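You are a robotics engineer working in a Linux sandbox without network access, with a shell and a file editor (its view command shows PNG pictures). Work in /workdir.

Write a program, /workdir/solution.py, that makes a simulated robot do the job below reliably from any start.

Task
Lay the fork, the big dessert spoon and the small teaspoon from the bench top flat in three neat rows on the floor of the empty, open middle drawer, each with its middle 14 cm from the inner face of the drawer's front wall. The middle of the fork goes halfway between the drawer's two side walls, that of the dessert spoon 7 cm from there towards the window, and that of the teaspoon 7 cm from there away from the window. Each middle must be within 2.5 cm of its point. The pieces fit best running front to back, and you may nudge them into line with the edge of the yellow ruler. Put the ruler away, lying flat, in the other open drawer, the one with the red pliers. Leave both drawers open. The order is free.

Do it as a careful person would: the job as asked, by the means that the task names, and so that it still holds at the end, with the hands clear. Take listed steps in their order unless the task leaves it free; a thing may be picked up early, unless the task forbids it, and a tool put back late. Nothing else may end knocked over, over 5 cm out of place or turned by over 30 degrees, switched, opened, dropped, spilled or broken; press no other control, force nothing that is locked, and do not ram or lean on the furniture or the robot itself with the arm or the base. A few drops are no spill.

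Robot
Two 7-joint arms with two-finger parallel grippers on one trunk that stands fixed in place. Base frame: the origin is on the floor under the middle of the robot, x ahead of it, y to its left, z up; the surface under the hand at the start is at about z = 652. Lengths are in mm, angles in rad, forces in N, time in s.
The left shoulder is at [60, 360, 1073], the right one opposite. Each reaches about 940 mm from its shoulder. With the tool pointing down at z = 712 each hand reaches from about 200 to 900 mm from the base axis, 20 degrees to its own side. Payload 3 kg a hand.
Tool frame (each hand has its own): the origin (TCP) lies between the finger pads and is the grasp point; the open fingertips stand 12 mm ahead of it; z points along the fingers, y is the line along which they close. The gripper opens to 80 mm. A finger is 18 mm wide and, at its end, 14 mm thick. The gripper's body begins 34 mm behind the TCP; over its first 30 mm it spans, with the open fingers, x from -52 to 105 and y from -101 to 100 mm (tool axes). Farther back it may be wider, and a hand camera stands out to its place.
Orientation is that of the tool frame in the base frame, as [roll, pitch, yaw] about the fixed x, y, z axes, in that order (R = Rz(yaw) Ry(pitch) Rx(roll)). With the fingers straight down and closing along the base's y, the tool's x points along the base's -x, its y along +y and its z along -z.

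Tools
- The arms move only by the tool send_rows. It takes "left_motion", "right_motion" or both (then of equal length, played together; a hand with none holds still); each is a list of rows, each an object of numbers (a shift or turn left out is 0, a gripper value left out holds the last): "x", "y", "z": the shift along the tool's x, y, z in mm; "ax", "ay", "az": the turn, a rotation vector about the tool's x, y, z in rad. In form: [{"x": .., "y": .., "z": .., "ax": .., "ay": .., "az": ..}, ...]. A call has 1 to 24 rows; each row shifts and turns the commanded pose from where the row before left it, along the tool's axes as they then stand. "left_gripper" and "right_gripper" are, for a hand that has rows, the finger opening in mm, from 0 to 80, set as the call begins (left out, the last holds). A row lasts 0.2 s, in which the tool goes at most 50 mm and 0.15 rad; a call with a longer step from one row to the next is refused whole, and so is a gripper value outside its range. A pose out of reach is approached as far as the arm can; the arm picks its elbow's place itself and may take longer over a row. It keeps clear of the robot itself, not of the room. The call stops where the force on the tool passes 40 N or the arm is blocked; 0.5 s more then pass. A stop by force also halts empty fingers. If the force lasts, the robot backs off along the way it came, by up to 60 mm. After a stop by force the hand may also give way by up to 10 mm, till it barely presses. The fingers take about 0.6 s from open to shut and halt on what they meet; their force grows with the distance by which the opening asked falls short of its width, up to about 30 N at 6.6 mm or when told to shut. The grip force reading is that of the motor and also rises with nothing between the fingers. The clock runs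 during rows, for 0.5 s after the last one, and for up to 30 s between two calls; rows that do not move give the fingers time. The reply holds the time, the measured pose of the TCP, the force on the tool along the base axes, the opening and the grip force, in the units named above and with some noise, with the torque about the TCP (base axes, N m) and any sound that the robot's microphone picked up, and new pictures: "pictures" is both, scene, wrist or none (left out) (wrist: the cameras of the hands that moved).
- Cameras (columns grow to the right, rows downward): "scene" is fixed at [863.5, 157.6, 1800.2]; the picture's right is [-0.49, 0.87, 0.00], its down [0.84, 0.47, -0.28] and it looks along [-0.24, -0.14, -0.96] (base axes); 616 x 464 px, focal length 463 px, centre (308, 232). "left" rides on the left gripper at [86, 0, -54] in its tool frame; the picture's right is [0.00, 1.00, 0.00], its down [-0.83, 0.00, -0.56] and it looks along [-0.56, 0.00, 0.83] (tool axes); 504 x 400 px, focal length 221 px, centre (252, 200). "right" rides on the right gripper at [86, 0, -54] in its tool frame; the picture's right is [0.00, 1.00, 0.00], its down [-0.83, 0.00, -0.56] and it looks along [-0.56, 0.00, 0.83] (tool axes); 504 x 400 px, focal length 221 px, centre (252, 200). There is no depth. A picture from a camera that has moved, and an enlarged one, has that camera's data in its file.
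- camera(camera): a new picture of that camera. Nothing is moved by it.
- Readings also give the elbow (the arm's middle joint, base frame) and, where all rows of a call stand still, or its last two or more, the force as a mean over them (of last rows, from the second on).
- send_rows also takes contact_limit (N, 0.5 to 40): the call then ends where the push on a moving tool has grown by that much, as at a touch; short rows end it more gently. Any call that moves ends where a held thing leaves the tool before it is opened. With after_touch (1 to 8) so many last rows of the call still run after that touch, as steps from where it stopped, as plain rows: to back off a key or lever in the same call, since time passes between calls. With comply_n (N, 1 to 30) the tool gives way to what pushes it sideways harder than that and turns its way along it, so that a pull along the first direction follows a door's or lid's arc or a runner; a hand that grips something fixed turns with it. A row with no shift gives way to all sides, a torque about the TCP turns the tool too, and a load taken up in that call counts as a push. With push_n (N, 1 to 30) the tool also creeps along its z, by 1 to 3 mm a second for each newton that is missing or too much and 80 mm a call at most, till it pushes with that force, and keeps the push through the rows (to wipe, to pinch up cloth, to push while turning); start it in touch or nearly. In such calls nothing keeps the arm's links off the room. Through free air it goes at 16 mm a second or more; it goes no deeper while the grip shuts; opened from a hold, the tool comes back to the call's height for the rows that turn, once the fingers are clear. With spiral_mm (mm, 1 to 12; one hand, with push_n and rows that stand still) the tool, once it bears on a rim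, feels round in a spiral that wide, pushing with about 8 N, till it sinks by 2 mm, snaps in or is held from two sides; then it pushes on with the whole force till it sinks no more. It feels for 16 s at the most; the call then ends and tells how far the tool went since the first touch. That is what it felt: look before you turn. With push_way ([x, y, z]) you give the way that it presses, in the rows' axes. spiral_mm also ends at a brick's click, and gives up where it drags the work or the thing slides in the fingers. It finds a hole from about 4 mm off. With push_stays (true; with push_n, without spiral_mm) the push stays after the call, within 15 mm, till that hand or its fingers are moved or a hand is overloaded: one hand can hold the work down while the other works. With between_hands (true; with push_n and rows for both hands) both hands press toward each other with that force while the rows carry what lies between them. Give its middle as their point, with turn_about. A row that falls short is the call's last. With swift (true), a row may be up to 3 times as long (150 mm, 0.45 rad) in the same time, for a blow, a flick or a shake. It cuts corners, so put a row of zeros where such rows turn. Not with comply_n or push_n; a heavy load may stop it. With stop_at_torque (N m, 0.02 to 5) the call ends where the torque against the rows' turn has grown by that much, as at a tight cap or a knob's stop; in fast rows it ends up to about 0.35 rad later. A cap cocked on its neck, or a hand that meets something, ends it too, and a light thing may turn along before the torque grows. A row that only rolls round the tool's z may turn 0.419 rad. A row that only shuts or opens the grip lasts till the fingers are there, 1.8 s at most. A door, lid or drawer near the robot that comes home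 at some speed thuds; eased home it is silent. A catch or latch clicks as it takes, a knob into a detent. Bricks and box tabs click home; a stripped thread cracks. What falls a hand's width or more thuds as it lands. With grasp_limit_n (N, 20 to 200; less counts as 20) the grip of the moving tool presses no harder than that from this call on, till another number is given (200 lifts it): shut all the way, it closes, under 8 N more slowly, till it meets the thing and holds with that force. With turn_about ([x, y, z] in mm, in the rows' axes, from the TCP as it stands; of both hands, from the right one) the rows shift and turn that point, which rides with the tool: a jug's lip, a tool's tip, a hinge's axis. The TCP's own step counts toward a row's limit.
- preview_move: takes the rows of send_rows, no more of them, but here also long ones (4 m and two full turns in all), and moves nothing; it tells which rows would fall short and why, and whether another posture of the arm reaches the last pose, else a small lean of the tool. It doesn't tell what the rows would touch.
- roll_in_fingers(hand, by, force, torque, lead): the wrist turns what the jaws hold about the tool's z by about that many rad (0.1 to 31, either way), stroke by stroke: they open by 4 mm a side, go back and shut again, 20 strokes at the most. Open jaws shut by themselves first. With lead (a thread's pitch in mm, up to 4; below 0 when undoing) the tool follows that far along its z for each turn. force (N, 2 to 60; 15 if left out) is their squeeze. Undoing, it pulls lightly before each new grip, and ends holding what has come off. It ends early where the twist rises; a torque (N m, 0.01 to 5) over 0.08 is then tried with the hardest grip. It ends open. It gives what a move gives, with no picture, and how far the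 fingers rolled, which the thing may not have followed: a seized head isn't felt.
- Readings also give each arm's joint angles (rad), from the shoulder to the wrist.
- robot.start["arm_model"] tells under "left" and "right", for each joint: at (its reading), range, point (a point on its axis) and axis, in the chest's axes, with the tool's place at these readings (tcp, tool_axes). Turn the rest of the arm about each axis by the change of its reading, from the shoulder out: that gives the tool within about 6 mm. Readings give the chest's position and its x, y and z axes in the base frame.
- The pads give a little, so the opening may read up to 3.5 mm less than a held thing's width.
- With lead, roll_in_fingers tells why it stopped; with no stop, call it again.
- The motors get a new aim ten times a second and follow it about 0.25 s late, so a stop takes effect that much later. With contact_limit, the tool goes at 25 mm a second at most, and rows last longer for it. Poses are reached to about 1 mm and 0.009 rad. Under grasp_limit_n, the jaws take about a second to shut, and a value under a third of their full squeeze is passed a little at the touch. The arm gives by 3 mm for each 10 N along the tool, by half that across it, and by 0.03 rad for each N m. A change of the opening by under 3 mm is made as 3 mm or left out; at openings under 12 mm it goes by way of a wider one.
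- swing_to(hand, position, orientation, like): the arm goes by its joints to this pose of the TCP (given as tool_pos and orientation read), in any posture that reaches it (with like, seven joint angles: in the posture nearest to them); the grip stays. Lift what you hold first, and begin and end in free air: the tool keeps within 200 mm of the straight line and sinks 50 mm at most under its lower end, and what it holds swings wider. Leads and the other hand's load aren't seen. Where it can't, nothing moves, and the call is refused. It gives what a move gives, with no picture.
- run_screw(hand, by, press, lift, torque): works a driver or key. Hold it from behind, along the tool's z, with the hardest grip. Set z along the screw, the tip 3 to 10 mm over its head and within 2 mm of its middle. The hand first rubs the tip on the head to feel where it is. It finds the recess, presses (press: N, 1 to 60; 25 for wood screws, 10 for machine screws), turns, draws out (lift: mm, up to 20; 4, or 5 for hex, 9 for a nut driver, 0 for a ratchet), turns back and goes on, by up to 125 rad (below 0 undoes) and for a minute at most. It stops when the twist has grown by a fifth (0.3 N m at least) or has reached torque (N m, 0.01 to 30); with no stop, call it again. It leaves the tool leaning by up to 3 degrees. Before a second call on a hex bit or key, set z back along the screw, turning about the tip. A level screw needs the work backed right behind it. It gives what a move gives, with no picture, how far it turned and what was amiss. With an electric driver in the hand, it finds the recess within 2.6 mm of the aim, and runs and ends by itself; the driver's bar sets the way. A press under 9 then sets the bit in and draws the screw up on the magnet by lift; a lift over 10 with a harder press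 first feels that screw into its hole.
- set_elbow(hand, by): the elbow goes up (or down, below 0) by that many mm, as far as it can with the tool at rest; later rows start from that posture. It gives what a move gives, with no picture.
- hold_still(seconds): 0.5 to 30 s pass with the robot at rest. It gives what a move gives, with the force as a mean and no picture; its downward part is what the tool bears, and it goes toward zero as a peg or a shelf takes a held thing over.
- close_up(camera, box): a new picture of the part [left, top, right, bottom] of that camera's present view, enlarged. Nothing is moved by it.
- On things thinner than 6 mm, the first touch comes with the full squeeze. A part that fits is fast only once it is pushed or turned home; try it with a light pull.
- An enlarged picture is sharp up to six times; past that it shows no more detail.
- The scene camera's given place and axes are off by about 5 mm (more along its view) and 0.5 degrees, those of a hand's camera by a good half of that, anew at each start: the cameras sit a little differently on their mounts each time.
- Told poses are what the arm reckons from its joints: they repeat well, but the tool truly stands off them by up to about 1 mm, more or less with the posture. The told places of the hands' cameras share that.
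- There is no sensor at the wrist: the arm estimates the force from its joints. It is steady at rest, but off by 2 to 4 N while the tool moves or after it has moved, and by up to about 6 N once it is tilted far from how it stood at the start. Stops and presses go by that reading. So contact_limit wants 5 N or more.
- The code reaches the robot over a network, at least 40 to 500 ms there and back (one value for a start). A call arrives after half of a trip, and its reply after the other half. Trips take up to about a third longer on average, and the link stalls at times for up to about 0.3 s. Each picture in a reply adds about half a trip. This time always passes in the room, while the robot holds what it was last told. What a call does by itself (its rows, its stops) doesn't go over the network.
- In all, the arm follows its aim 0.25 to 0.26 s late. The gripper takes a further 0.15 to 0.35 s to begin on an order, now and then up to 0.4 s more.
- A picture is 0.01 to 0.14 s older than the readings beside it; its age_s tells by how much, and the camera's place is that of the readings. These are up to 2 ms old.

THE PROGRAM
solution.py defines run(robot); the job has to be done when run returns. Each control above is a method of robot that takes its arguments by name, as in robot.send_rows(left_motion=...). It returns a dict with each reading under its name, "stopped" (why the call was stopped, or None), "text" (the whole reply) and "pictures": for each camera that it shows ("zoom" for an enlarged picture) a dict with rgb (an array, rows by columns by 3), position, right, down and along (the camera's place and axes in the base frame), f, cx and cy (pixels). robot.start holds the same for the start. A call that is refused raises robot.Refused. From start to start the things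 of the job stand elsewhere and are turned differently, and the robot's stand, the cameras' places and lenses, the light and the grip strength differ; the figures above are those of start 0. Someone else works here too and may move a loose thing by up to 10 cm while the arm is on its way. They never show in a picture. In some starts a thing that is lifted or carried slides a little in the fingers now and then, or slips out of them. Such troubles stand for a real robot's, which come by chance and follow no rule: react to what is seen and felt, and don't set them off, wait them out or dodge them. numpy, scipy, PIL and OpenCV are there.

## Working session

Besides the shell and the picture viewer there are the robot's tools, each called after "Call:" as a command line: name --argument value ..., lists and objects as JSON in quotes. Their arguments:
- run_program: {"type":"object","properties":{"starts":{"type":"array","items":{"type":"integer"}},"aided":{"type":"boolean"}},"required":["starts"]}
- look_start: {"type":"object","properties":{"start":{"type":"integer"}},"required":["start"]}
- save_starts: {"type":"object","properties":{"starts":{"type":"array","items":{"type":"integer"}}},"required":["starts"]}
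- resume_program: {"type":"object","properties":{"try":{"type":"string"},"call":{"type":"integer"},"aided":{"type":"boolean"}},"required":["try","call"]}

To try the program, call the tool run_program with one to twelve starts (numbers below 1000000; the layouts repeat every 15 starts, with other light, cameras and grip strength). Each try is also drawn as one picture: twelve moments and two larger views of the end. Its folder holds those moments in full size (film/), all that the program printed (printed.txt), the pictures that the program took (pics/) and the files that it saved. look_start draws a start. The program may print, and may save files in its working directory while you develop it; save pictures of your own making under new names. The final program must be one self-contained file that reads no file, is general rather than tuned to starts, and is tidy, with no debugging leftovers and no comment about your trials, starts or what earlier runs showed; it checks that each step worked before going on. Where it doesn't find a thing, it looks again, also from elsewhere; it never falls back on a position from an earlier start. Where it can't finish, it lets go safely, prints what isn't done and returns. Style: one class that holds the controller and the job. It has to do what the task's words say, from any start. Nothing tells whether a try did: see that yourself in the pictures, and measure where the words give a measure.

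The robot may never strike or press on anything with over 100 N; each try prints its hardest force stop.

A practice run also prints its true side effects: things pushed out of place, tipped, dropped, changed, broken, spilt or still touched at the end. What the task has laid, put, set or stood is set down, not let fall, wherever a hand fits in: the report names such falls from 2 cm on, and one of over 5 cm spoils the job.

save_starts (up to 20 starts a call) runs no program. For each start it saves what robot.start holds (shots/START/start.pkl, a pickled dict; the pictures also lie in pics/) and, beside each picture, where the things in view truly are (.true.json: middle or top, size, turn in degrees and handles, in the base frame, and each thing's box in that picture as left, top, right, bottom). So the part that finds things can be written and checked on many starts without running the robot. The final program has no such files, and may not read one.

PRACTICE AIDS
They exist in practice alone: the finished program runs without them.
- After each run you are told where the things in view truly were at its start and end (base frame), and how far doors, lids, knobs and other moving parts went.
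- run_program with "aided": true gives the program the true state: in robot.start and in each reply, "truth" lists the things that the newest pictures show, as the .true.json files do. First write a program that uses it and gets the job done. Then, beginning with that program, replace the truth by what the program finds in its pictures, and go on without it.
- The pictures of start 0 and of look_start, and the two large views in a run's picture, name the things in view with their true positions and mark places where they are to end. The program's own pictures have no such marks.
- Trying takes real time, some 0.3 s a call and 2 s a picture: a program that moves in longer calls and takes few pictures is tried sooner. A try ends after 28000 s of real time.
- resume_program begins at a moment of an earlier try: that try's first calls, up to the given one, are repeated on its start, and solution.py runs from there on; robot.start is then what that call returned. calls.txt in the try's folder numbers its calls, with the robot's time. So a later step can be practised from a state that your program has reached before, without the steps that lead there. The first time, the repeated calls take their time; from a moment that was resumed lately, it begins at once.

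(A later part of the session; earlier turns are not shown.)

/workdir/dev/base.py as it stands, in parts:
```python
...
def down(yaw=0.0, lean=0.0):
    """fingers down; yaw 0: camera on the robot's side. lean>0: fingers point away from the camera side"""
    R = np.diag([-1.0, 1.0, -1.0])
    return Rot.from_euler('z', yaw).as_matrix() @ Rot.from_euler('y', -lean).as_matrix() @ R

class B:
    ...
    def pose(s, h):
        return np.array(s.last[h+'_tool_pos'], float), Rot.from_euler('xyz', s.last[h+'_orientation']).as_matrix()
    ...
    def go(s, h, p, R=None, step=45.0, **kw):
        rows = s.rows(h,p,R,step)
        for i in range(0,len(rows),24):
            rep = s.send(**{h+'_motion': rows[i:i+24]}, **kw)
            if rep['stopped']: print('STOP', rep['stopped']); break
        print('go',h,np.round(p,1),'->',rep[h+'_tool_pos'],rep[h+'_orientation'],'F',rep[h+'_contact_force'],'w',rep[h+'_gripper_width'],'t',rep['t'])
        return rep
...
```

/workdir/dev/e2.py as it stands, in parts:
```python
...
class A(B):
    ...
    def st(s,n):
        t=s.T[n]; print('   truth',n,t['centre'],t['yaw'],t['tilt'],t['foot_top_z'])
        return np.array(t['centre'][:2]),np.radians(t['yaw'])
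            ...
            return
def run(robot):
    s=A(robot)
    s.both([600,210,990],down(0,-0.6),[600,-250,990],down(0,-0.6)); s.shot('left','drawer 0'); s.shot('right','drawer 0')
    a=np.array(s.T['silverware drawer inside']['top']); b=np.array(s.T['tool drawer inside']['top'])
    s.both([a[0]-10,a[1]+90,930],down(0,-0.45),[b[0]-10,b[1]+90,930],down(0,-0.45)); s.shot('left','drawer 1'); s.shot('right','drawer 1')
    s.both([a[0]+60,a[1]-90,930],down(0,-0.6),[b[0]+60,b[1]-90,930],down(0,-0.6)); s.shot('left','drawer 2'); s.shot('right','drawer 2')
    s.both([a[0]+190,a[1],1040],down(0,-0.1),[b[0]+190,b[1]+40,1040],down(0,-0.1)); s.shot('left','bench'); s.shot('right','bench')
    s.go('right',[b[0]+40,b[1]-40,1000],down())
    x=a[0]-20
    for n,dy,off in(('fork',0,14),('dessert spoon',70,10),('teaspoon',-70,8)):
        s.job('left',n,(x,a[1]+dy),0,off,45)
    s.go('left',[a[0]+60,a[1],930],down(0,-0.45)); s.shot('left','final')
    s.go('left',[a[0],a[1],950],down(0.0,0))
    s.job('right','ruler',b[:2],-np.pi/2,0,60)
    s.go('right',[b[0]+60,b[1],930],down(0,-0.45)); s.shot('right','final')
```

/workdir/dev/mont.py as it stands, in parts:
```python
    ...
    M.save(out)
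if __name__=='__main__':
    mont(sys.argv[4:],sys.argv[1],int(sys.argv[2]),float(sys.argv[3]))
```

```bash
cd /workdir; cat > dev/ds.py <<'EOF'
import pickle, cv2, numpy as np, glob
def load(run):
    D=pickle.load(open(f'/workdir/runs/{run}/data.pkl','rb'))
    for d in D: d['pic']['rgb']=cv2.imdecode(d['pic'].pop('png'),1); d['run']=run
    return D
def sheet(ims,out,cols=3,labels=None,scale=1):
    ims=[cv2.resize(np.ascontiguousarray(i),None,fx=scale,fy=scale,interpolation=cv2.INTER_AREA if scale<1 else cv2.INTER_CUBIC) if scale!=1 else np.ascontiguousarray(i).copy() for i in ims]
    ims=[cv2.cvtColor(i,cv2.COLOR_GRAY2RGB) if i.ndim==2 else i for i in ims]
    h=max(i.shape[0] for i in ims);w=max(i.shape[1] for i in ims)
    M=np.zeros((h*((len(ims)+cols-1)//cols),w*min(cols,len(ims)),3),np.uint8)
    for k,i in enumerate(ims):
        if labels: cv2.putText(i,str(labels[k]),(3,12),0,0.42,(0,255,0),1)
        M[h*(k//cols):h*(k//cols)+i.shape[0],w*(k%cols):w*(k%cols)+i.shape[1]]=i
    cv2.imwrite(out,M[...,::-1])
EOF
cd dev; python3 -c "
from ds import *
D=load('003_start3')
print([(i,d['label']) for i,d in enumerate(D)])
k=[6,7,9,10,13,19]
sheet([D[i]['pic']['rgb'] for i in k],'/tmp/a.png',3,[D[i]['label'] for i in k])
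"
```

```text
[(0, 'drawer 0'), (1, 'drawer 0'), (2, 'drawer 1'), (3, 'drawer 1'), (4, 'drawer 2'), (5, 'drawer 2'), (6, 'bench'), (7, 'bench'), (8, 'hover fork 910'), (9, 'hover fork 850'), (10, 'hover fork 850'), (11, 'held fork 0'), (12, 'held fork 1'), (13, 'hover fork 910'), (14, 'hover fork 850'), (15, 'held fork 0'), (16, 'held fork 1'), (17, 'hover fork 910'), (18, 'hover fork 850'), (19, 'held fork 0'), (20, 'held fork 1'), (21, 'held fork 2'), (22, 'held fork 3'), (23, 'held fork 4'), (24, 'laid fork 760'), (25, 'laid fork 910'), (26, 'hover dessert spoon 910'), (27, 'hover dessert spoon 850'), (28, 'held dessert spoon 0'), (29, 'held dessert spoon 1'), (30, 'held dessert spoon 2'), (31, 'held dessert spoon 3'), (32, 'held dessert spoon 4'), (33, 'laid dessert spoon 760'), (34, 'laid dessert spoon 910'), (35, 'hover teaspoon 910'), (36, 'hover teaspoon 850'), (37, 'held teaspoon 0'), (38, 'held teaspoon 1'), (39, 'hover teaspoon 910'), (40, 'hover teaspoon 850'), (41, 'held teaspoon 0'), (42, 'held teaspoon 1'), (43, 'hover teaspoon 910'), (44, 'hover teaspoon 850'), (45, 'held teaspoon 0'), (46, 'held teaspoon 1'), (47, 'final'), (48, 'hover ruler 910'), (49, 'hover ruler 850'), (50, 'held ruler 0'), (51, 'held ruler 1'), (52, 'held ruler 2'), (53, 'held ruler 3'), (54, 'observe ruler'), (55, 'held ruler 4'), (56, 'laid ruler 760'), (57, 'laid ruler 910'), (58, 'final')]
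```

View /tmp/a.png

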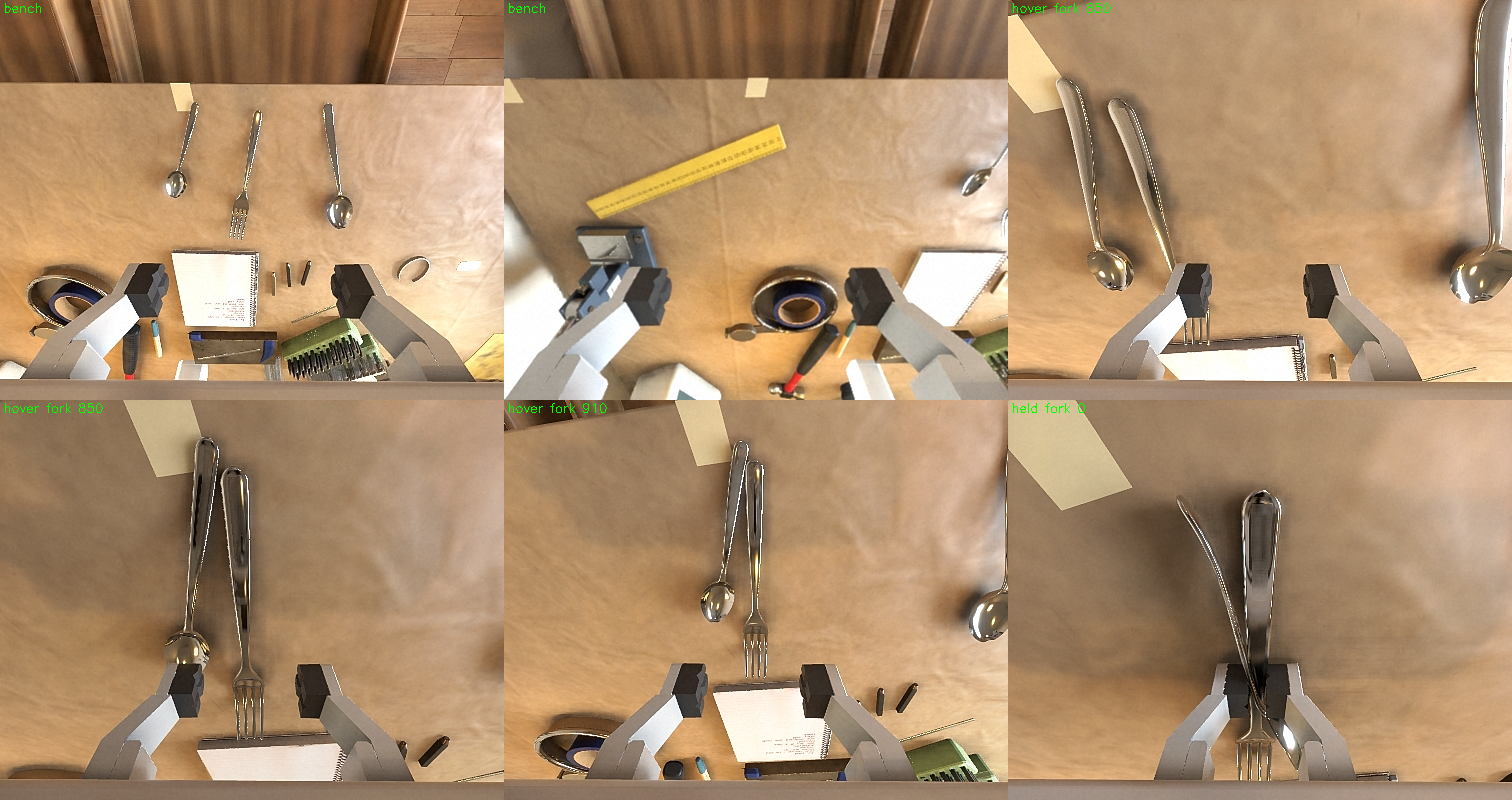

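```bash
cd /workdir/dev; python3 -c "
from ds import *
D=load('003_start3'); E=load('003_start1')
sheet([D[i]['pic']['rgb'] for i in (0,2,4)]+[E[i]['pic']['rgb'] for i in (1,3,5)],'/tmp/a.png',3)
"
cat > geo.py <<'EOF'
from ds import *
from scipy.ndimage import map_coordinates, gaussian_filter
import sys
def proj(p,P):
    d=P-p['position']; z=d@p['along']
    return np.stack([p['cx']+p['f']*(d@p['right'])/z,p['cy']+p['f']*(d@p['down'])/z],-1)
if __name__=='__main__':
  views=[d for r in('003_start3','003_start1') for d in load(r) if d['label'][:6] in('drawer','bench')]
  outs=[]
  for kind in('side','front'):
    U=np.arange(-240,240.1,1.) if kind=='side' else np.arange(-230,250.1,1.); Z=np.arange(820,620,-1.)
    acc=np.zeros((len(Z),len(U)));cnt=acc*0
    for d in views:
        if kind=='side' and d['label']=='bench': continue
        p=d['pic']; c=np.array(d['truth']['silverware drawer inside' if d['cam']=='left' else 'tool drawer inside']['top'])
        L=gaussian_filter(np.log(p['rgb'].astype(float)+10),(0.7,0.7,0))
        gy,gx=np.gradient(L,axis=(0,1))
        a=0;n=0
        for t in (np.linspace(-130,60,20) if kind=='side' else np.linspace(-150,150,20)):
            P=np.zeros((len(Z),len(U),3)); P[...,2]=Z[:,None]
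            if kind=='side': P[...,0]=c[0]+t;P[...,1]=c[1]+U
            else: P[...,1]=c[1]+t;P[...,0]=c[0]+U
            q=proj(p,P); q2=proj(p,P+([1,0,0] if kind=='side' else [0,1,0])); tt=q2-q; tt/=np.linalg.norm(tt,axis=-1,keepdims=True)
            ok=(q[...,0]>1)&(q[...,0]<502)&(q[...,1]>1)&(q[...,1]<255)
            m=lambda g:cv2.remap(g.astype('f4'),(q[...,0]-.5).astype('f4'),(q[...,1]-.5).astype('f4'),1)
            a=a+(m(gx)*tt[...,1:]-m(gy)*tt[...,:1])*ok[...,None]; n=n+ok
        e=np.linalg.norm(a,axis=-1)/np.maximum(n,1); acc+=e/(e+0.05)*(n>8); cnt+=(n>8)
    S=acc/np.maximum(cnt,3)
    im=cv2.applyColorMap(np.clip((S-0.1)/0.7*255,0,255).astype('u1'),cv2.COLORMAP_INFERNO)[...,::-1]
    im=cv2.resize(im,None,fx=3,fy=3,interpolation=0)
    for u in range(-220,241,20): cv2.putText(im,str(u),(int((u-U[0])*3),10),0,0.35,(0,255,0)); cv2.line(im,(int((u-U[0])*3+1),0),(int((u-U[0])*3+1),18),(0,255,0))
    for z in range(640,820,20): cv2.putText(im,'-'+str(z),(0,int((820-z)*3+4)),0,0.35,(0,255,0))
    outs.append(im)
    from scipy.ndimage import maximum_filter
    pk=np.argwhere((S==maximum_filter(S,(15,5)))&(S>0.45))
    print(kind,sorted([(int(U[j]),int(Z[i]),round(float(S[i,j]),2)) for i,j in pk],key=lambda t:-t[2])[:24])
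  sheet(outs,'/tmp/b.png',1)
EOF
python3 geo.py
```

```text
side [(170, 803, 0.74), (201, 721, 0.74), (-202, 726, 0.73), (-197, 654, 0.73), (178, 788, 0.72), (196, 726, 0.72), (-207, 720, 0.72), (230, 652, 0.7), (-202, 640, 0.7), (156, 808, 0.68), (196, 637, 0.67), (157, 766, 0.66), (-166, 761, 0.66), (239, 636, 0.66), (161, 762, 0.65), (182, 665, 0.65), (189, 650, 0.65), (-184, 671, 0.64), (143, 819, 0.63), (-152, 810, 0.63), (-184, 743, 0.63), (-189, 739, 0.62), (175, 685, 0.62), (181, 742, 0.61)]
front [(-163, 729, 0.81), (-167, 723, 0.8), (110, 820, 0.78), (110, 807, 0.78), (110, 787, 0.77), (110, 773, 0.77), (-173, 713, 0.77), (-187, 684, 0.74), (-151, 764, 0.71), (-193, 750, 0.69), (-196, 743, 0.69), (-201, 733, 0.68), (-222, 634, 0.66), (-211, 652, 0.65), (-121, 812, 0.64), (-137, 781, 0.64), (-211, 719, 0.64), (-219, 709, 0.64), (-229, 695, 0.64), (-152, 681, 0.64), (-116, 820, 0.63), (-126, 801, 0.63), (-137, 803, 0.62), (-141, 793, 0.62)]
```

View /tmp/a.png

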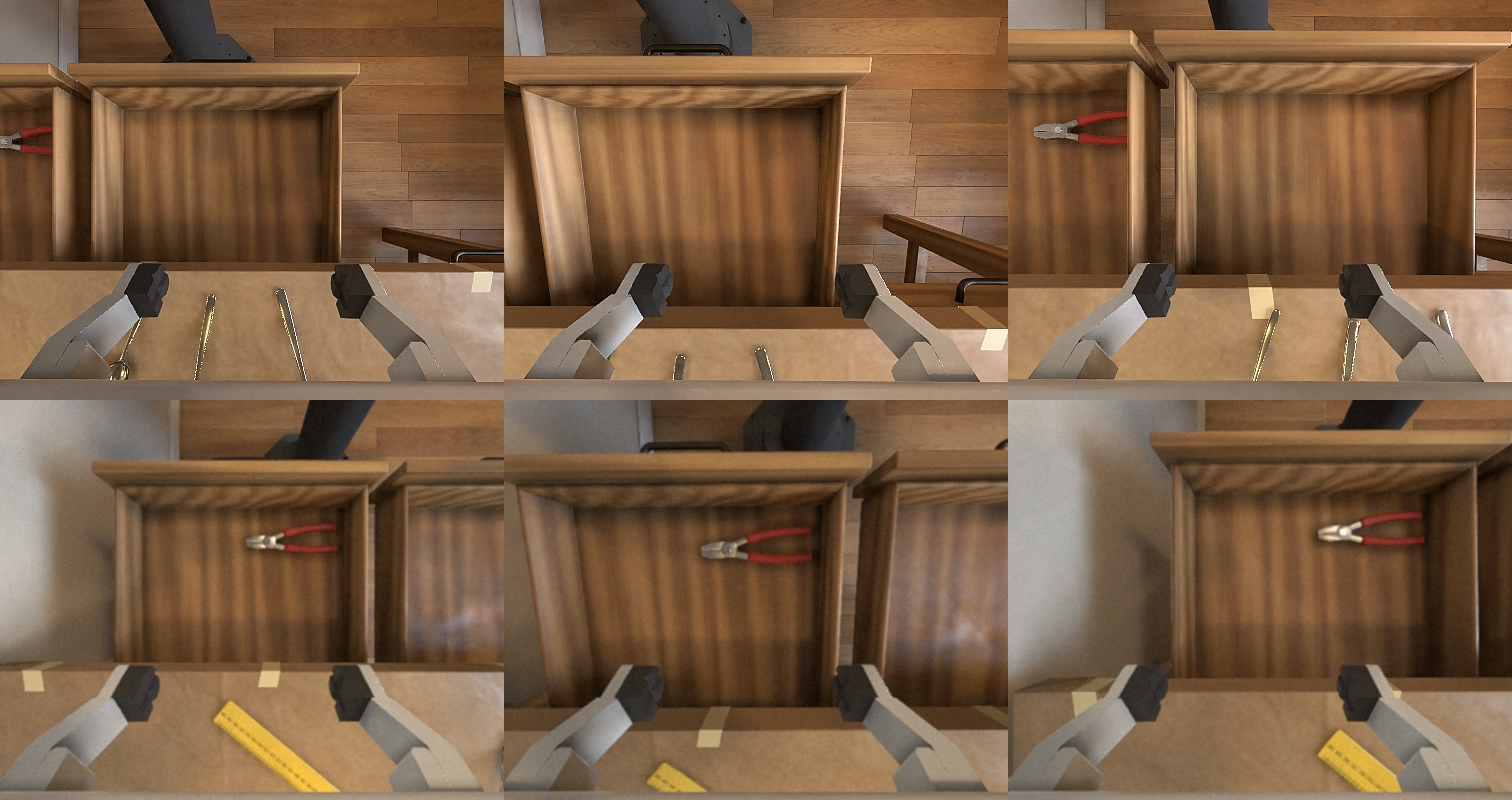

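View /tmp/b.png

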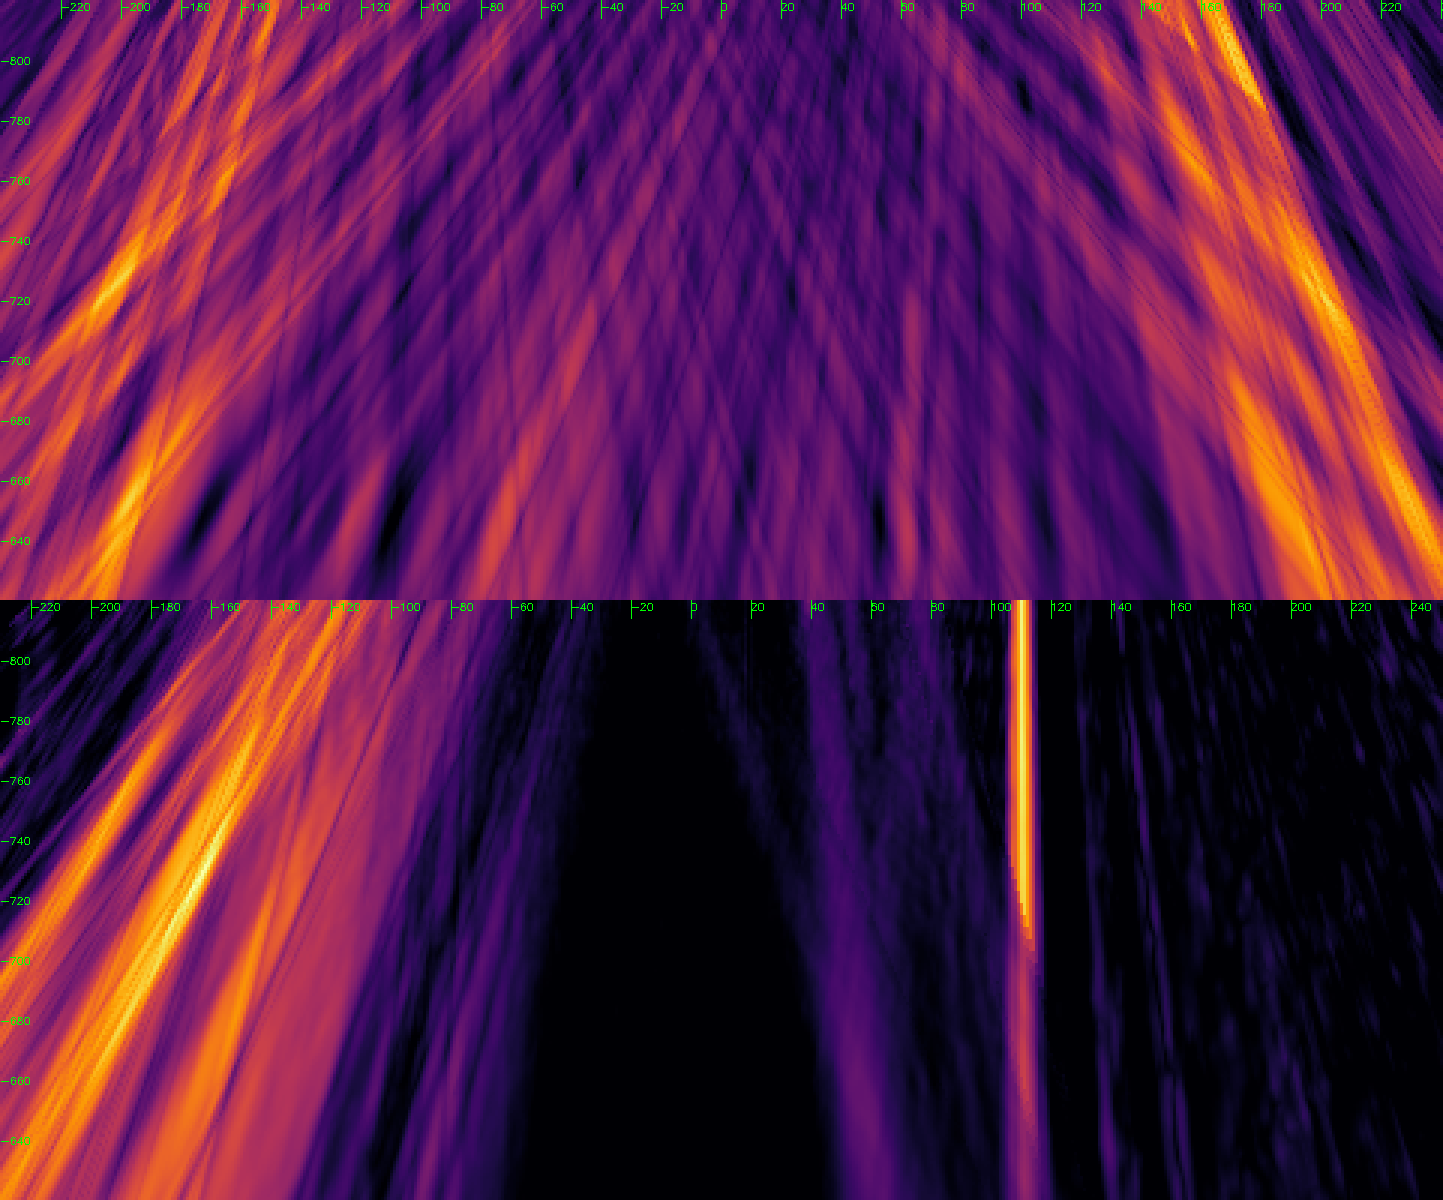

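```bash
cd /workdir/dev; cat >> ds.py <<'EOF'
def shots(i):
    import json
    s=pickle.load(open(f'/workdir/shots/{i}/start.pkl','rb')); T={}
    for c in('scene','left','right'):
        for t in json.load(open(f'/workdir/shots/{i}/pics/000_{c}.true.json'))['things']: T[t['name']]=t
    return [dict(label='start',cam=c,pic=s['pictures'][c],truth=T,run=f's{i}',pose={h:(np.array(s[h+'_tool_pos']),None,80) for h in('left','right')}) for c in('left','right','scene')]
EOF
sed -i "s/  outs=\[\]/  views+=[d for i in range(15) for d in shots(i)[:2]]; outs=[]/; s/np.arange(-240,240.1,1.) if kind=='side' else np.arange(-230,250.1,1.)/np.r_[-240:-120.,120:240.] if kind=='side' else np.r_[-230:-110.,50:170.]/; /for u in range(-220/d" geo.py
sed -i "s/    for z in range(640/    for j,u in enumerate(U):\n        if u%20==0: cv2.putText(im,str(int(u)),(j*3,10),0,0.35,(0,255,0)); cv2.line(im,(j*3+1,0),(j*3+1,18),(0,255,0))\n    for z in range(640/; s/sheet(outs,'\/tmp\/b.png',1)/sheet(outs,'\/tmp\/b.png',2)/; s/(S-0.1)\/0.7/(S-0.3)\/0.45/" geo.py; python3 geo.py
python3 -c "
from ds import *
D=load('003_start3'); E=load('002_start0') if 0 else None
a=D[4]['pic']['rgb']; b=D[2]['pic']['rgb']
sheet([a[15:115,120:260],a[15:115,364:504],b[45:145,0:140],b[45:145,260:400]],'/tmp/a.png',2,scale=4)
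"
```

```text
side [(202, 719, 0.79), (197, 732, 0.78), (-203, 724, 0.76), (-207, 719, 0.75), (208, 702, 0.74), (181, 785, 0.7), (-189, 739, 0.7), (189, 763, 0.69), (185, 773, 0.68), (209, 679, 0.67), (214, 676, 0.67), (-178, 753, 0.66), (-164, 770, 0.65), (-197, 653, 0.65), (214, 636, 0.65), (219, 630, 0.65), (216, 625, 0.65), (194, 692, 0.63), (198, 684, 0.63), (195, 639, 0.63), (204, 630, 0.63), (209, 621, 0.63), (-178, 679, 0.62), (-184, 670, 0.62)]
front [(-167, 722, 0.81), (110, 798, 0.77), (110, 756, 0.76), (-169, 732, 0.75), (-223, 819, 0.69), (-191, 753, 0.69), (-191, 677, 0.68), (-160, 749, 0.67), (-226, 626, 0.66), (-229, 695, 0.65), (-180, 695, 0.65), (-222, 704, 0.64), (-157, 665, 0.64), (-164, 659, 0.63), (-175, 636, 0.63), (-229, 622, 0.63), (-171, 646, 0.62), (-167, 761, 0.61), (-159, 773, 0.6), (-200, 734, 0.59), (-166, 621, 0.59), (-171, 757, 0.58), (-222, 689, 0.58), (-229, 675, 0.58)]
```

View /tmp/b.png

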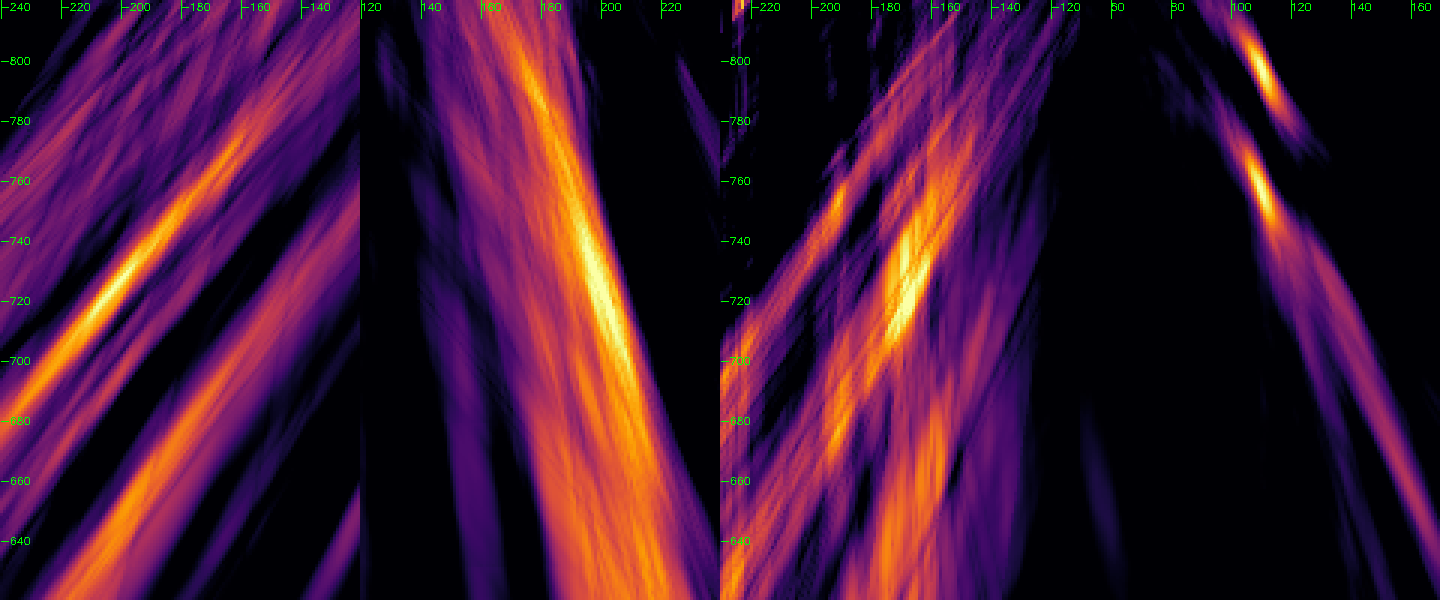

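View /tmp/a.png

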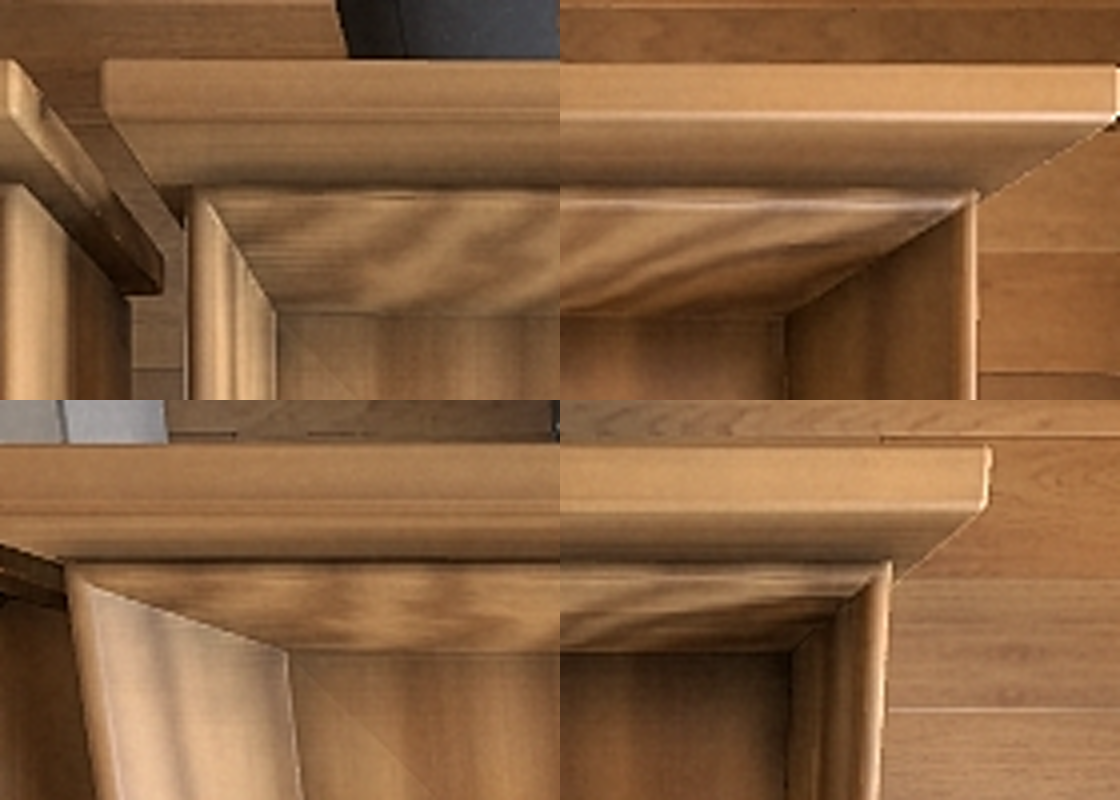

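```bash
cd /workdir; python3 - <<'EOF'
s=open('dev/e2.py').read()
s=s[:s.index('def run(robot)')]
s+='''
def run(robot):
    s=A(robot)
    def zoom(cam,box,label):
        rep=s.r.close_up(camera=cam,box=box); p=dict(rep['pictures']['zoom']); p['png']=cv2.imencode('.png',p.pop('rgb'))[1]
        s.data.append(dict(label=label,cam=cam,pic=p,truth=dict(s.T),pose={h:(*s.pose(h),s.last[h+'_gripper_width']) for h in('left','right')}))
        pickle.dump(s.data,open('data.pkl','wb'))
    s.go('right',[450,-330,1050],down())
    zoom('left',[112,230,232,326],'pad'); zoom('left',[312,230,432,326],'pad')
    for n in ('fork','dessert spoon','teaspoon'):
        c,yaw=s.st(n); v=np.array([-np.sin(yaw),np.cos(yaw)])
        sg=1 if n=='dessert spoon' else -1
        for sg in(1,-1):
            s.go('left',[*(c-sg*v*70),1000],down(yaw))
            s.go('left',[*(c-sg*v*70),1000],down(yaw-sg*np.pi/2)); zoom('left',[142,0,362,175],f'top {n}')
            s.go('left',[*(c+sg*v*40),915],down(yaw-sg*np.pi/2)); zoom('left',[132,120,372,310],f'side {n}')
            s.go('left',[*(c+sg*v*40),1000])
'''
open('solution.py','w').write(open('dev/base.py').read()+'import builtins\nprint=lambda *a: builtins.print(*a,file=open("log.txt","a"))\n'+s)
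EOF
```

```text
(no output)
```

Call:
run_program --starts '[8]' --aided true

```text
start 8: the program ran to its end; ended at 66 s after 39 calls; force stops 0; side effects: none; picture: runs/004_start8/film.png
truly, at the start (base frame, mm): fork middle [716.0, 184.0, 811.0], turned -10.0 degrees; silverware drawer inside top [490.0, 200.0, 652.0], turned -90.0 degrees; dessert spoon middle [713.0, 315.0, 809.0], turned 15.0 degrees; teaspoon middle [697.0, 93.0, 807.0], turned -20.0 degrees; ruler middle [704.0, -140.0, 801.0], turned -113.0 degrees; tool drawer inside top [490.0, -265.0, 652.0], turned -90.0 degrees; punch lever middle [875.0, -460.0, 1048.0], turned to -0.0 degrees (shut 0.0, open 80.0); silverware drawer middle [475.0, 200.0, 674.0], slid to 330.0 (shut 0.0, open 330.0)
truly, at the end (base frame, mm): fork middle [716.0, 184.0, 811.0], turned -10.0 degrees; silverware drawer inside top [490.0, 200.0, 652.0], turned -90.0 degrees; dessert spoon middle [713.0, 315.0, 809.0], turned 15.0 degrees; teaspoon middle [697.0, 93.0, 807.0], turned -20.0 degrees; ruler middle [704.0, -140.0, 801.0], turned -113.0 degrees; tool drawer inside top [490.0, -265.0, 652.0], turned -90.0 degrees; notebook page middle [966.0, 132.0, 811.0], its own corners [[865.0, 207.0, 811.0], [862.0, 61.0, 811.0], [1067.0, 57.0, 811.0], [1070.0, 203.0, 811.0]], 100% lying open; spiral notebook middle [969.0, 135.0, 807.0], turned 89.0 degrees; small letter stamp middle [920.0, 271.0, 803.0], turned -82.0 degrees; heart stamp middle [945.0, 243.0, 803.0], turned -87.0 degrees; tool drawer middle [475.0, -265.0, 674.0], slid to 330.0 (shut 0.0, open 330.0); small letter stamp middle [915.0, 303.0, 803.0], turned -96.0 degrees; blue masking tape roll middle [994.0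, -142.0, 816.0], turned -90.0 degrees; silverware drawer middle [475.0, 200.0, 674.0], slid to 330.0 (shut 0.0, open 330.0); steel dish middle [989.0, -151.0, 814.0], turned -90.0 degrees; pliers middle [387.0, -172.0, 660.0], turned -86.0 degrees
truly, parts that move: punch lever turns from 0 (shut) to 80 (open) degrees: -0 at the start, -0 to -0 on the way, -0 at the end; silverware drawer slides from 0 (shut) to 330 (open) mm: 330 at the start, 330 to 330 on the way, 330 at the end; tool drawer slides from 0 (shut) to 330 (open) mm: 330 at the start, 330 to 330 on the way, 330 at the end; silver blank length turns from 0 (shut) to 75 (open) degrees: 0 at the start, 0 to 0 on the way, 0 at the end; silver blank length turns from 0 (shut) to 75 (open) degrees: 0 at the start, 0 to 0 on the way, 0 at the end; silver blank length turns from 0 (shut) to 75 (open) degrees: 0 at the start, 0 to 0 on the way, 0 at the end
```

```bash
cd /workdir/dev; cat > prof.py <<'EOF'
from ds import *
from geo import proj
D=load('004_start8'); out=[]
K=3.4
for n in('fork','dessert spoon','teaspoon'):
    for kind in('top','side'):
      for d in [d for d in D if d['label']==f'{kind} {n}']:
        t=d['truth'][n]; c=np.array([*t['centre'][:2],800.]); a=np.radians(t['yaw']); u=np.array([np.cos(a),np.sin(a),0]); v=np.array([-u[1],u[0],0])
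        S=np.arange(-105,105,1/K); W=np.arange(25,-25,-1/K) if kind=='top' else np.arange(32,-8,-1/K)
        P=c+S[None,:,None]*u+(W[:,None,None]*v+[0,0,8] if kind=='top' else W[:,None,None]*np.array([0,0,1.]))
        q=(proj(d['pic'],P)-.5).astype('f4'); im=cv2.remap(d['pic']['rgb'],q[...,0],q[...,1],cv2.INTER_CUBIC)
        for s in range(-100,101,10):
            for w in range(-20,31,10):
                cv2.circle(im,(int((s+105)*K),int((W[0]-w)*K)),1 if w and s%50 else 2,(0,255,255) if w==0 else (0,0,255),-1)
        out.append(im)
rows=[np.hstack(out[i:i+2]) for i in range(0,12,2)]
cv2.imwrite('/tmp/a.png',np.vstack(rows)[...,::-1])
sheet([D[0]['pic']['rgb'],D[1]['pic']['rgb']],'/tmp/b.png',2)
print({k:v for k,v in D[0]['pic'].items() if k!='rgb'})
EOF
python3 prof.py
```

```text
{'position': array([ 381.3,  308.8, 1151.7]), 'right': array([-1.2e-03,  1.0e+00,  7.0e-04]), 'down': array([8.271e-01, 6.000e-04, 5.622e-01]), 'along': array([ 0.5622,  0.0012, -0.8271]), 'f': 920.2, 'cx': 585.3, 'cy': -125.0, 'age_s': 0.081}
```

View /tmp/a.png

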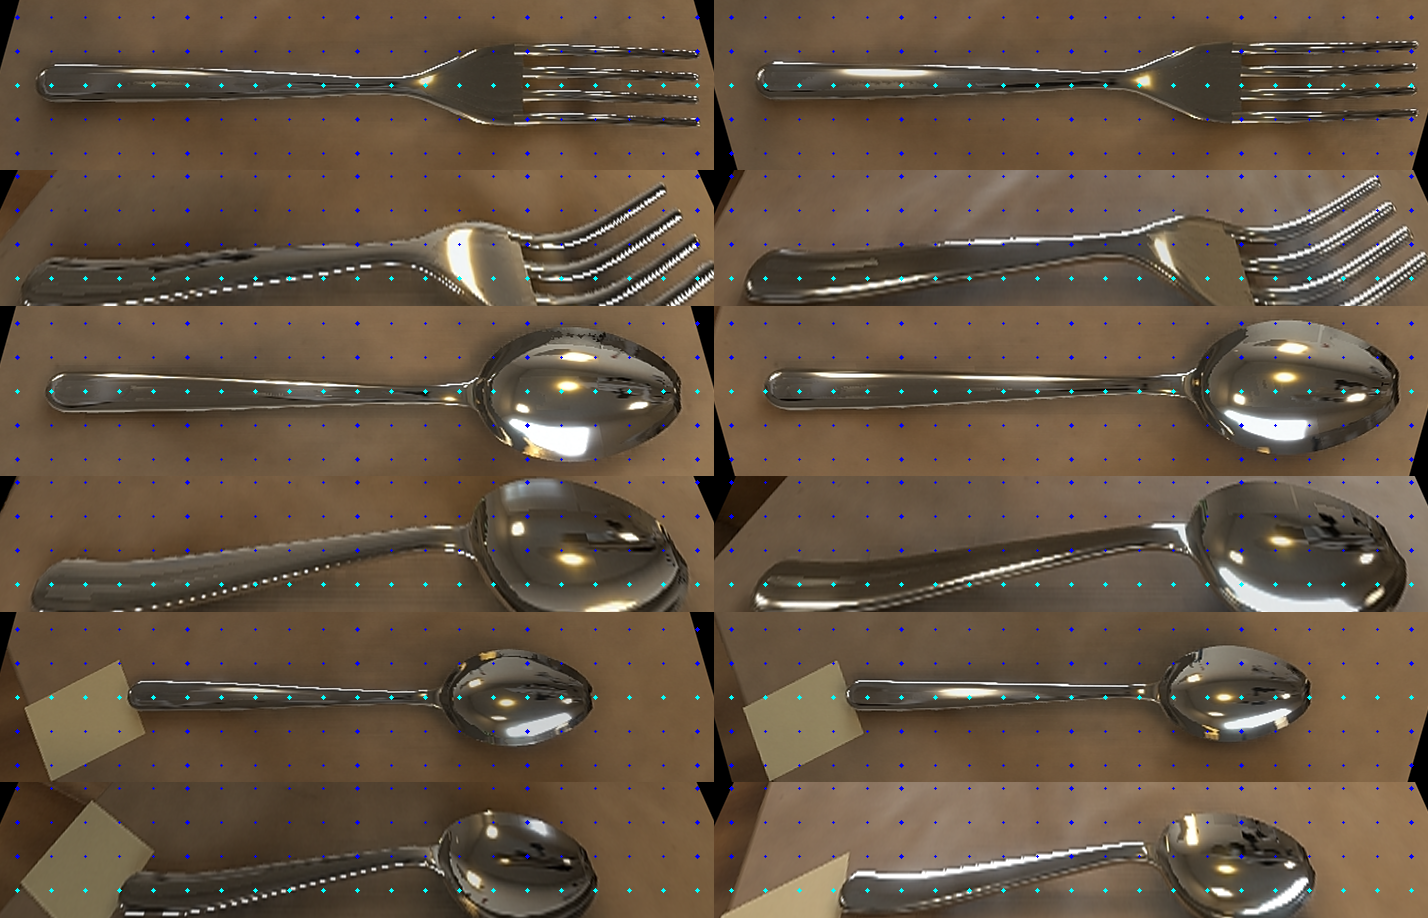

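View /tmp/b.png

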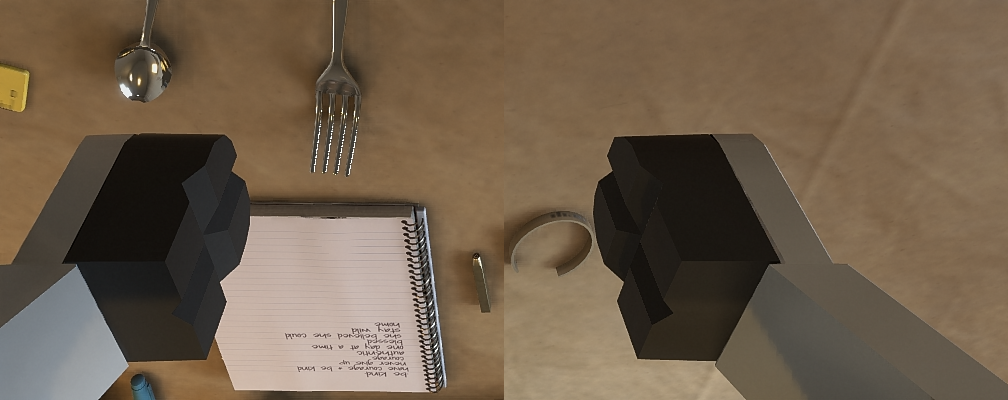

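```bash
cd /workdir/dev; cat > prof2.py <<'EOF'
from ds import *
from geo import proj
from scipy.ndimage import gaussian_filter
from scipy.optimize import minimize
D=load('004_start8')[2:]
FORK=np.array([(-96,1,2),(-93.5,4,2),(-88,5.5,2),(-55,5.4,2),(-20,3.8,5),(12,2.4,8),(20,4,7),(30,8.8,4),(38,11.5,2.5),(50,12,1.5),(62,11.7,3),(78,11.5,10),(96,11,21)],float)
SPOON=np.array([(-93,1,2),(-91,4,2),(-86,5.5,2),(-60,5.2,2.5),(-20,3.7,8),(20,2.5,15),(32,3,15),(37,8,13),(45,14.5,12),(55,18.5,11),(65,19.5,10),(75,17.5,9),(85,12,8),(92,5.5,8),(94,1,8)],float)
def outline(pr):
    P=[];T=[]
    for a,b in zip(pr[:-1],pr[1:]):
        n=max(2,int(np.linalg.norm(b-a)/2))
        for sg in(1,-1):
            m=np.array([1,sg,1]); P+= [(a+(b-a)*(k+.5)/n)*m for k in range(n)]; T+=[(b-a)*m]*n
    return np.array(P),np.array(T)
for d in D:
    L=gaussian_filter(np.log(d['pic']['rgb'].astype('f4')+15),(1.2,1.2,0)); d['g']=np.gradient(L,axis=(0,1))
def place(d,n,P,off):
    t=d['truth'][n]; a=np.radians(t['yaw'])+off[3]/100; c,s=np.cos(a),np.sin(a)
    return P@np.array([[c,s,0],[-s,c,0],[0,0,1]])+[t['centre'][0]+off[0],t['centre'][1]+off[1],800+off[2]]
def score(d,n,pr,off,cam):
    P,T=outline(pr*(0.742 if n=='teaspoon' else 1)); p=dict(d['pic']); p['position']=p['position']+cam[0]*p['right']+cam[1]*p['down']+cam[2]*p['along']
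    q=proj(p,place(d,n,P,off)); t=proj(p,place(d,n,P+T*.01,off))-q; t/=np.linalg.norm(t,axis=1,keepdims=True); d['q']=q
    m=lambda g:cv2.remap(g,(q[None,:,0]-.5).astype('f4'),(q[None,:,1]-.5).astype('f4'),1)[0]
    e=np.linalg.norm(m(d['g'][1])*t[:,1:]-m(d['g'][0])*t[:,:1],axis=1); return np.mean(e/(e+.08))
names=('fork','dessert spoon','teaspoon'); off={n:np.zeros(4) for n in names}; cam=np.zeros(3); PR={'fork':FORK,'dessert spoon':SPOON,'teaspoon':SPOON}
tot=lambda ns:sum(score(d,n,PR[n],off[n],cam) for n in ns for d in D if d['label'].split(' ',1)[1]==n)
def cd(v,i,ns,steps):
    b=v[i]; sc=[]
    for s in steps: v[i]=b+s; sc.append(tot(ns)-1e-3*abs(s))
    v[i]=b+steps[int(np.argmax(sc))]
for it in range(4):
    for i in range(3): cd(cam,i,names,np.arange(-3,3.1,.5)/(it+1))
    for n in names:
        for i in(0,1,3): cd(off[n],i,[n],np.arange(-1,1.1,.25)/(it+1))
    if it:
      for pr,ns in((FORK,names[:1]),(SPOON,names[1:])):
        for r in pr:
            cd(r,2,ns,np.arange(-2,2.1,.5)/it); cd(r,1,ns,np.arange(-.6,.7,.3)/it)
        for k in(0,1,-2,-1): cd(pr[k],0,ns,np.arange(-1,1.1,.5))
    print(tot(names)/12,cam,off)
print(np.round(FORK,1).tolist());print(np.round(SPOON,1).tolist())
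ims=[]
for d in D[:8]:
    im=d['pic']['rgb'].copy()
    for q in d['q']: im[min(399,max(0,int(q[1]))),min(503,max(0,int(q[0])))]=(0,255,0)
    y=int(d['q'][:,1].mean()); ims.append(im[max(0,y-60):y+60])
sheet(ims[1::2],'/tmp/a.png',2,scale=1.4)
# mean finger picture
S=[d['pic']['rgb'].astype('f4') for i in range(15) for d in shots(i)[:2]]
ref=S[0]; sh=[]
G=lambda im:cv2.GaussianBlur(np.hypot(*np.gradient(np.log(im.mean(2)+15))),(0,0),1)
r=G(ref)[285:390,20:200]; r2=G(ref)[285:390,320:490]
for im in S:
    g=G(im); o=[]
    for rr,x0 in((r,20),(r2,320)):
        m=cv2.matchTemplate(g[275:400,x0-14:x0+rr.shape[1]+14],rr,cv2.TM_CCOEFF_NORMED); k=np.unravel_index(m.argmax(),m.shape); o+=[k[1]-14,k[0]-10]
    sh.append(o)
sh=np.array(sh); print(sh.mean(0),sh.std(0),sh.min(0),sh.max(0))
M=np.mean([cv2.warpAffine(im,np.float32([[1,0,sh[:,0].mean()-s[0]],[0,1,sh[:,1].mean()-s[1]]]),(504,400)) for im,s in zip(S,sh)],0)
M2=np.mean([cv2.warpAffine(im,np.float32([[1,0,sh[:,2].mean()-s[2]],[0,1,sh[:,3].mean()-s[3]]]),(504,400)) for im,s in zip(S,sh)],0)[:,::-1]
im=cv2.resize(((M+M2)/2)[240:400,0:200].astype('u1'),None,fx=5,fy=5,interpolation=cv2.INTER_CUBIC)
for x in range(0,200,10):
    for y in range(240,400,10): cv2.circle(im,(x*5,(y-240)*5),1 if x%50 or y%50 else 3,(0,255,0),-1)
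sheet([im],'/tmp/b.png')
EOF
python3 prof2.py
```

```text
0.5342792713598005 [ 1.  -0.5 -0.5] {'fork': array([0.75, 0.  , 0.  , 1.  ]), 'dessert spoon': array([ 1.  ,  0.5 ,  0.  , -0.25]), 'teaspoon': array([0.5, 0. , 0. , 0.5])}
0.5943944416420424 [ 1.25 -0.25 -0.75] {'fork': array([0.25, 0.  , 0.  , 0.5 ]), 'dessert spoon': array([0.875, 0.5  , 0.   , 0.25 ]), 'teaspoon': array([0.5  , 0.   , 0.   , 0.375])}
0.609019798228471 [ 1.25 -0.25 -0.75] {'fork': array([0.58333333, 0.16666667, 0.        , 0.25      ]), 'dessert spoon': array([1.04166667, 0.5       , 0.        , 0.25      ]), 'teaspoon': array([0.5  , 0.   , 0.   , 0.375])}
0.6188239916628667 [ 1.25 -0.25 -0.75] {'fork': array([0.83333333, 0.29166667, 0.        , 0.        ]), 'dessert spoon': array([0.97916667, 0.5       , 0.        , 0.25      ]), 'teaspoon': array([0.5625, 0.    , 0.    , 0.4375])}
[[-96.0, 1.6, 3.0], [-93.0, 4.2, 2.0], [-88.0, 5.4, -1.0], [-55.0, 4.3, 1.9], [-20.0, 3.3, 5.6], [12.0, 1.9, 8.8], [20.0, 4.6, 7.2], [30.0, 8.5, 6.0], [38.0, 11.6, 4.2], [50.0, 12.6, 0.1], [62.0, 11.4, 0.7], [79.5, 11.2, 7.8], [95.5, 10.4, 18.8]]
[[-93.5, 1.6, 0.8], [-91.0, 4.6, 2.2], [-86.0, 5.7, -0.2], [-60.0, 5.4, 0.5], [-20.0, 3.7, 8.2], [20.0, 2.3, 12.8], [32.0, 3.2, 13.6], [37.0, 8.2, 13.6], [45.0, 14.8, 11.8], [55.0, 19.4, 9.3], [65.0, 19.5, 9.4], [75.0, 17.2, 10.1], [85.0, 12.7, 10.8], [92.0, 5.4, 7.3], [95.0, 1.2, 8.5]]
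[-5.3         1.46666667 -5.43333333  0.76666667] [5.5205676  4.80092584 5.38939287 4.75172483] [-14  -6 -14 -10] [ 9 10  8 10]
```

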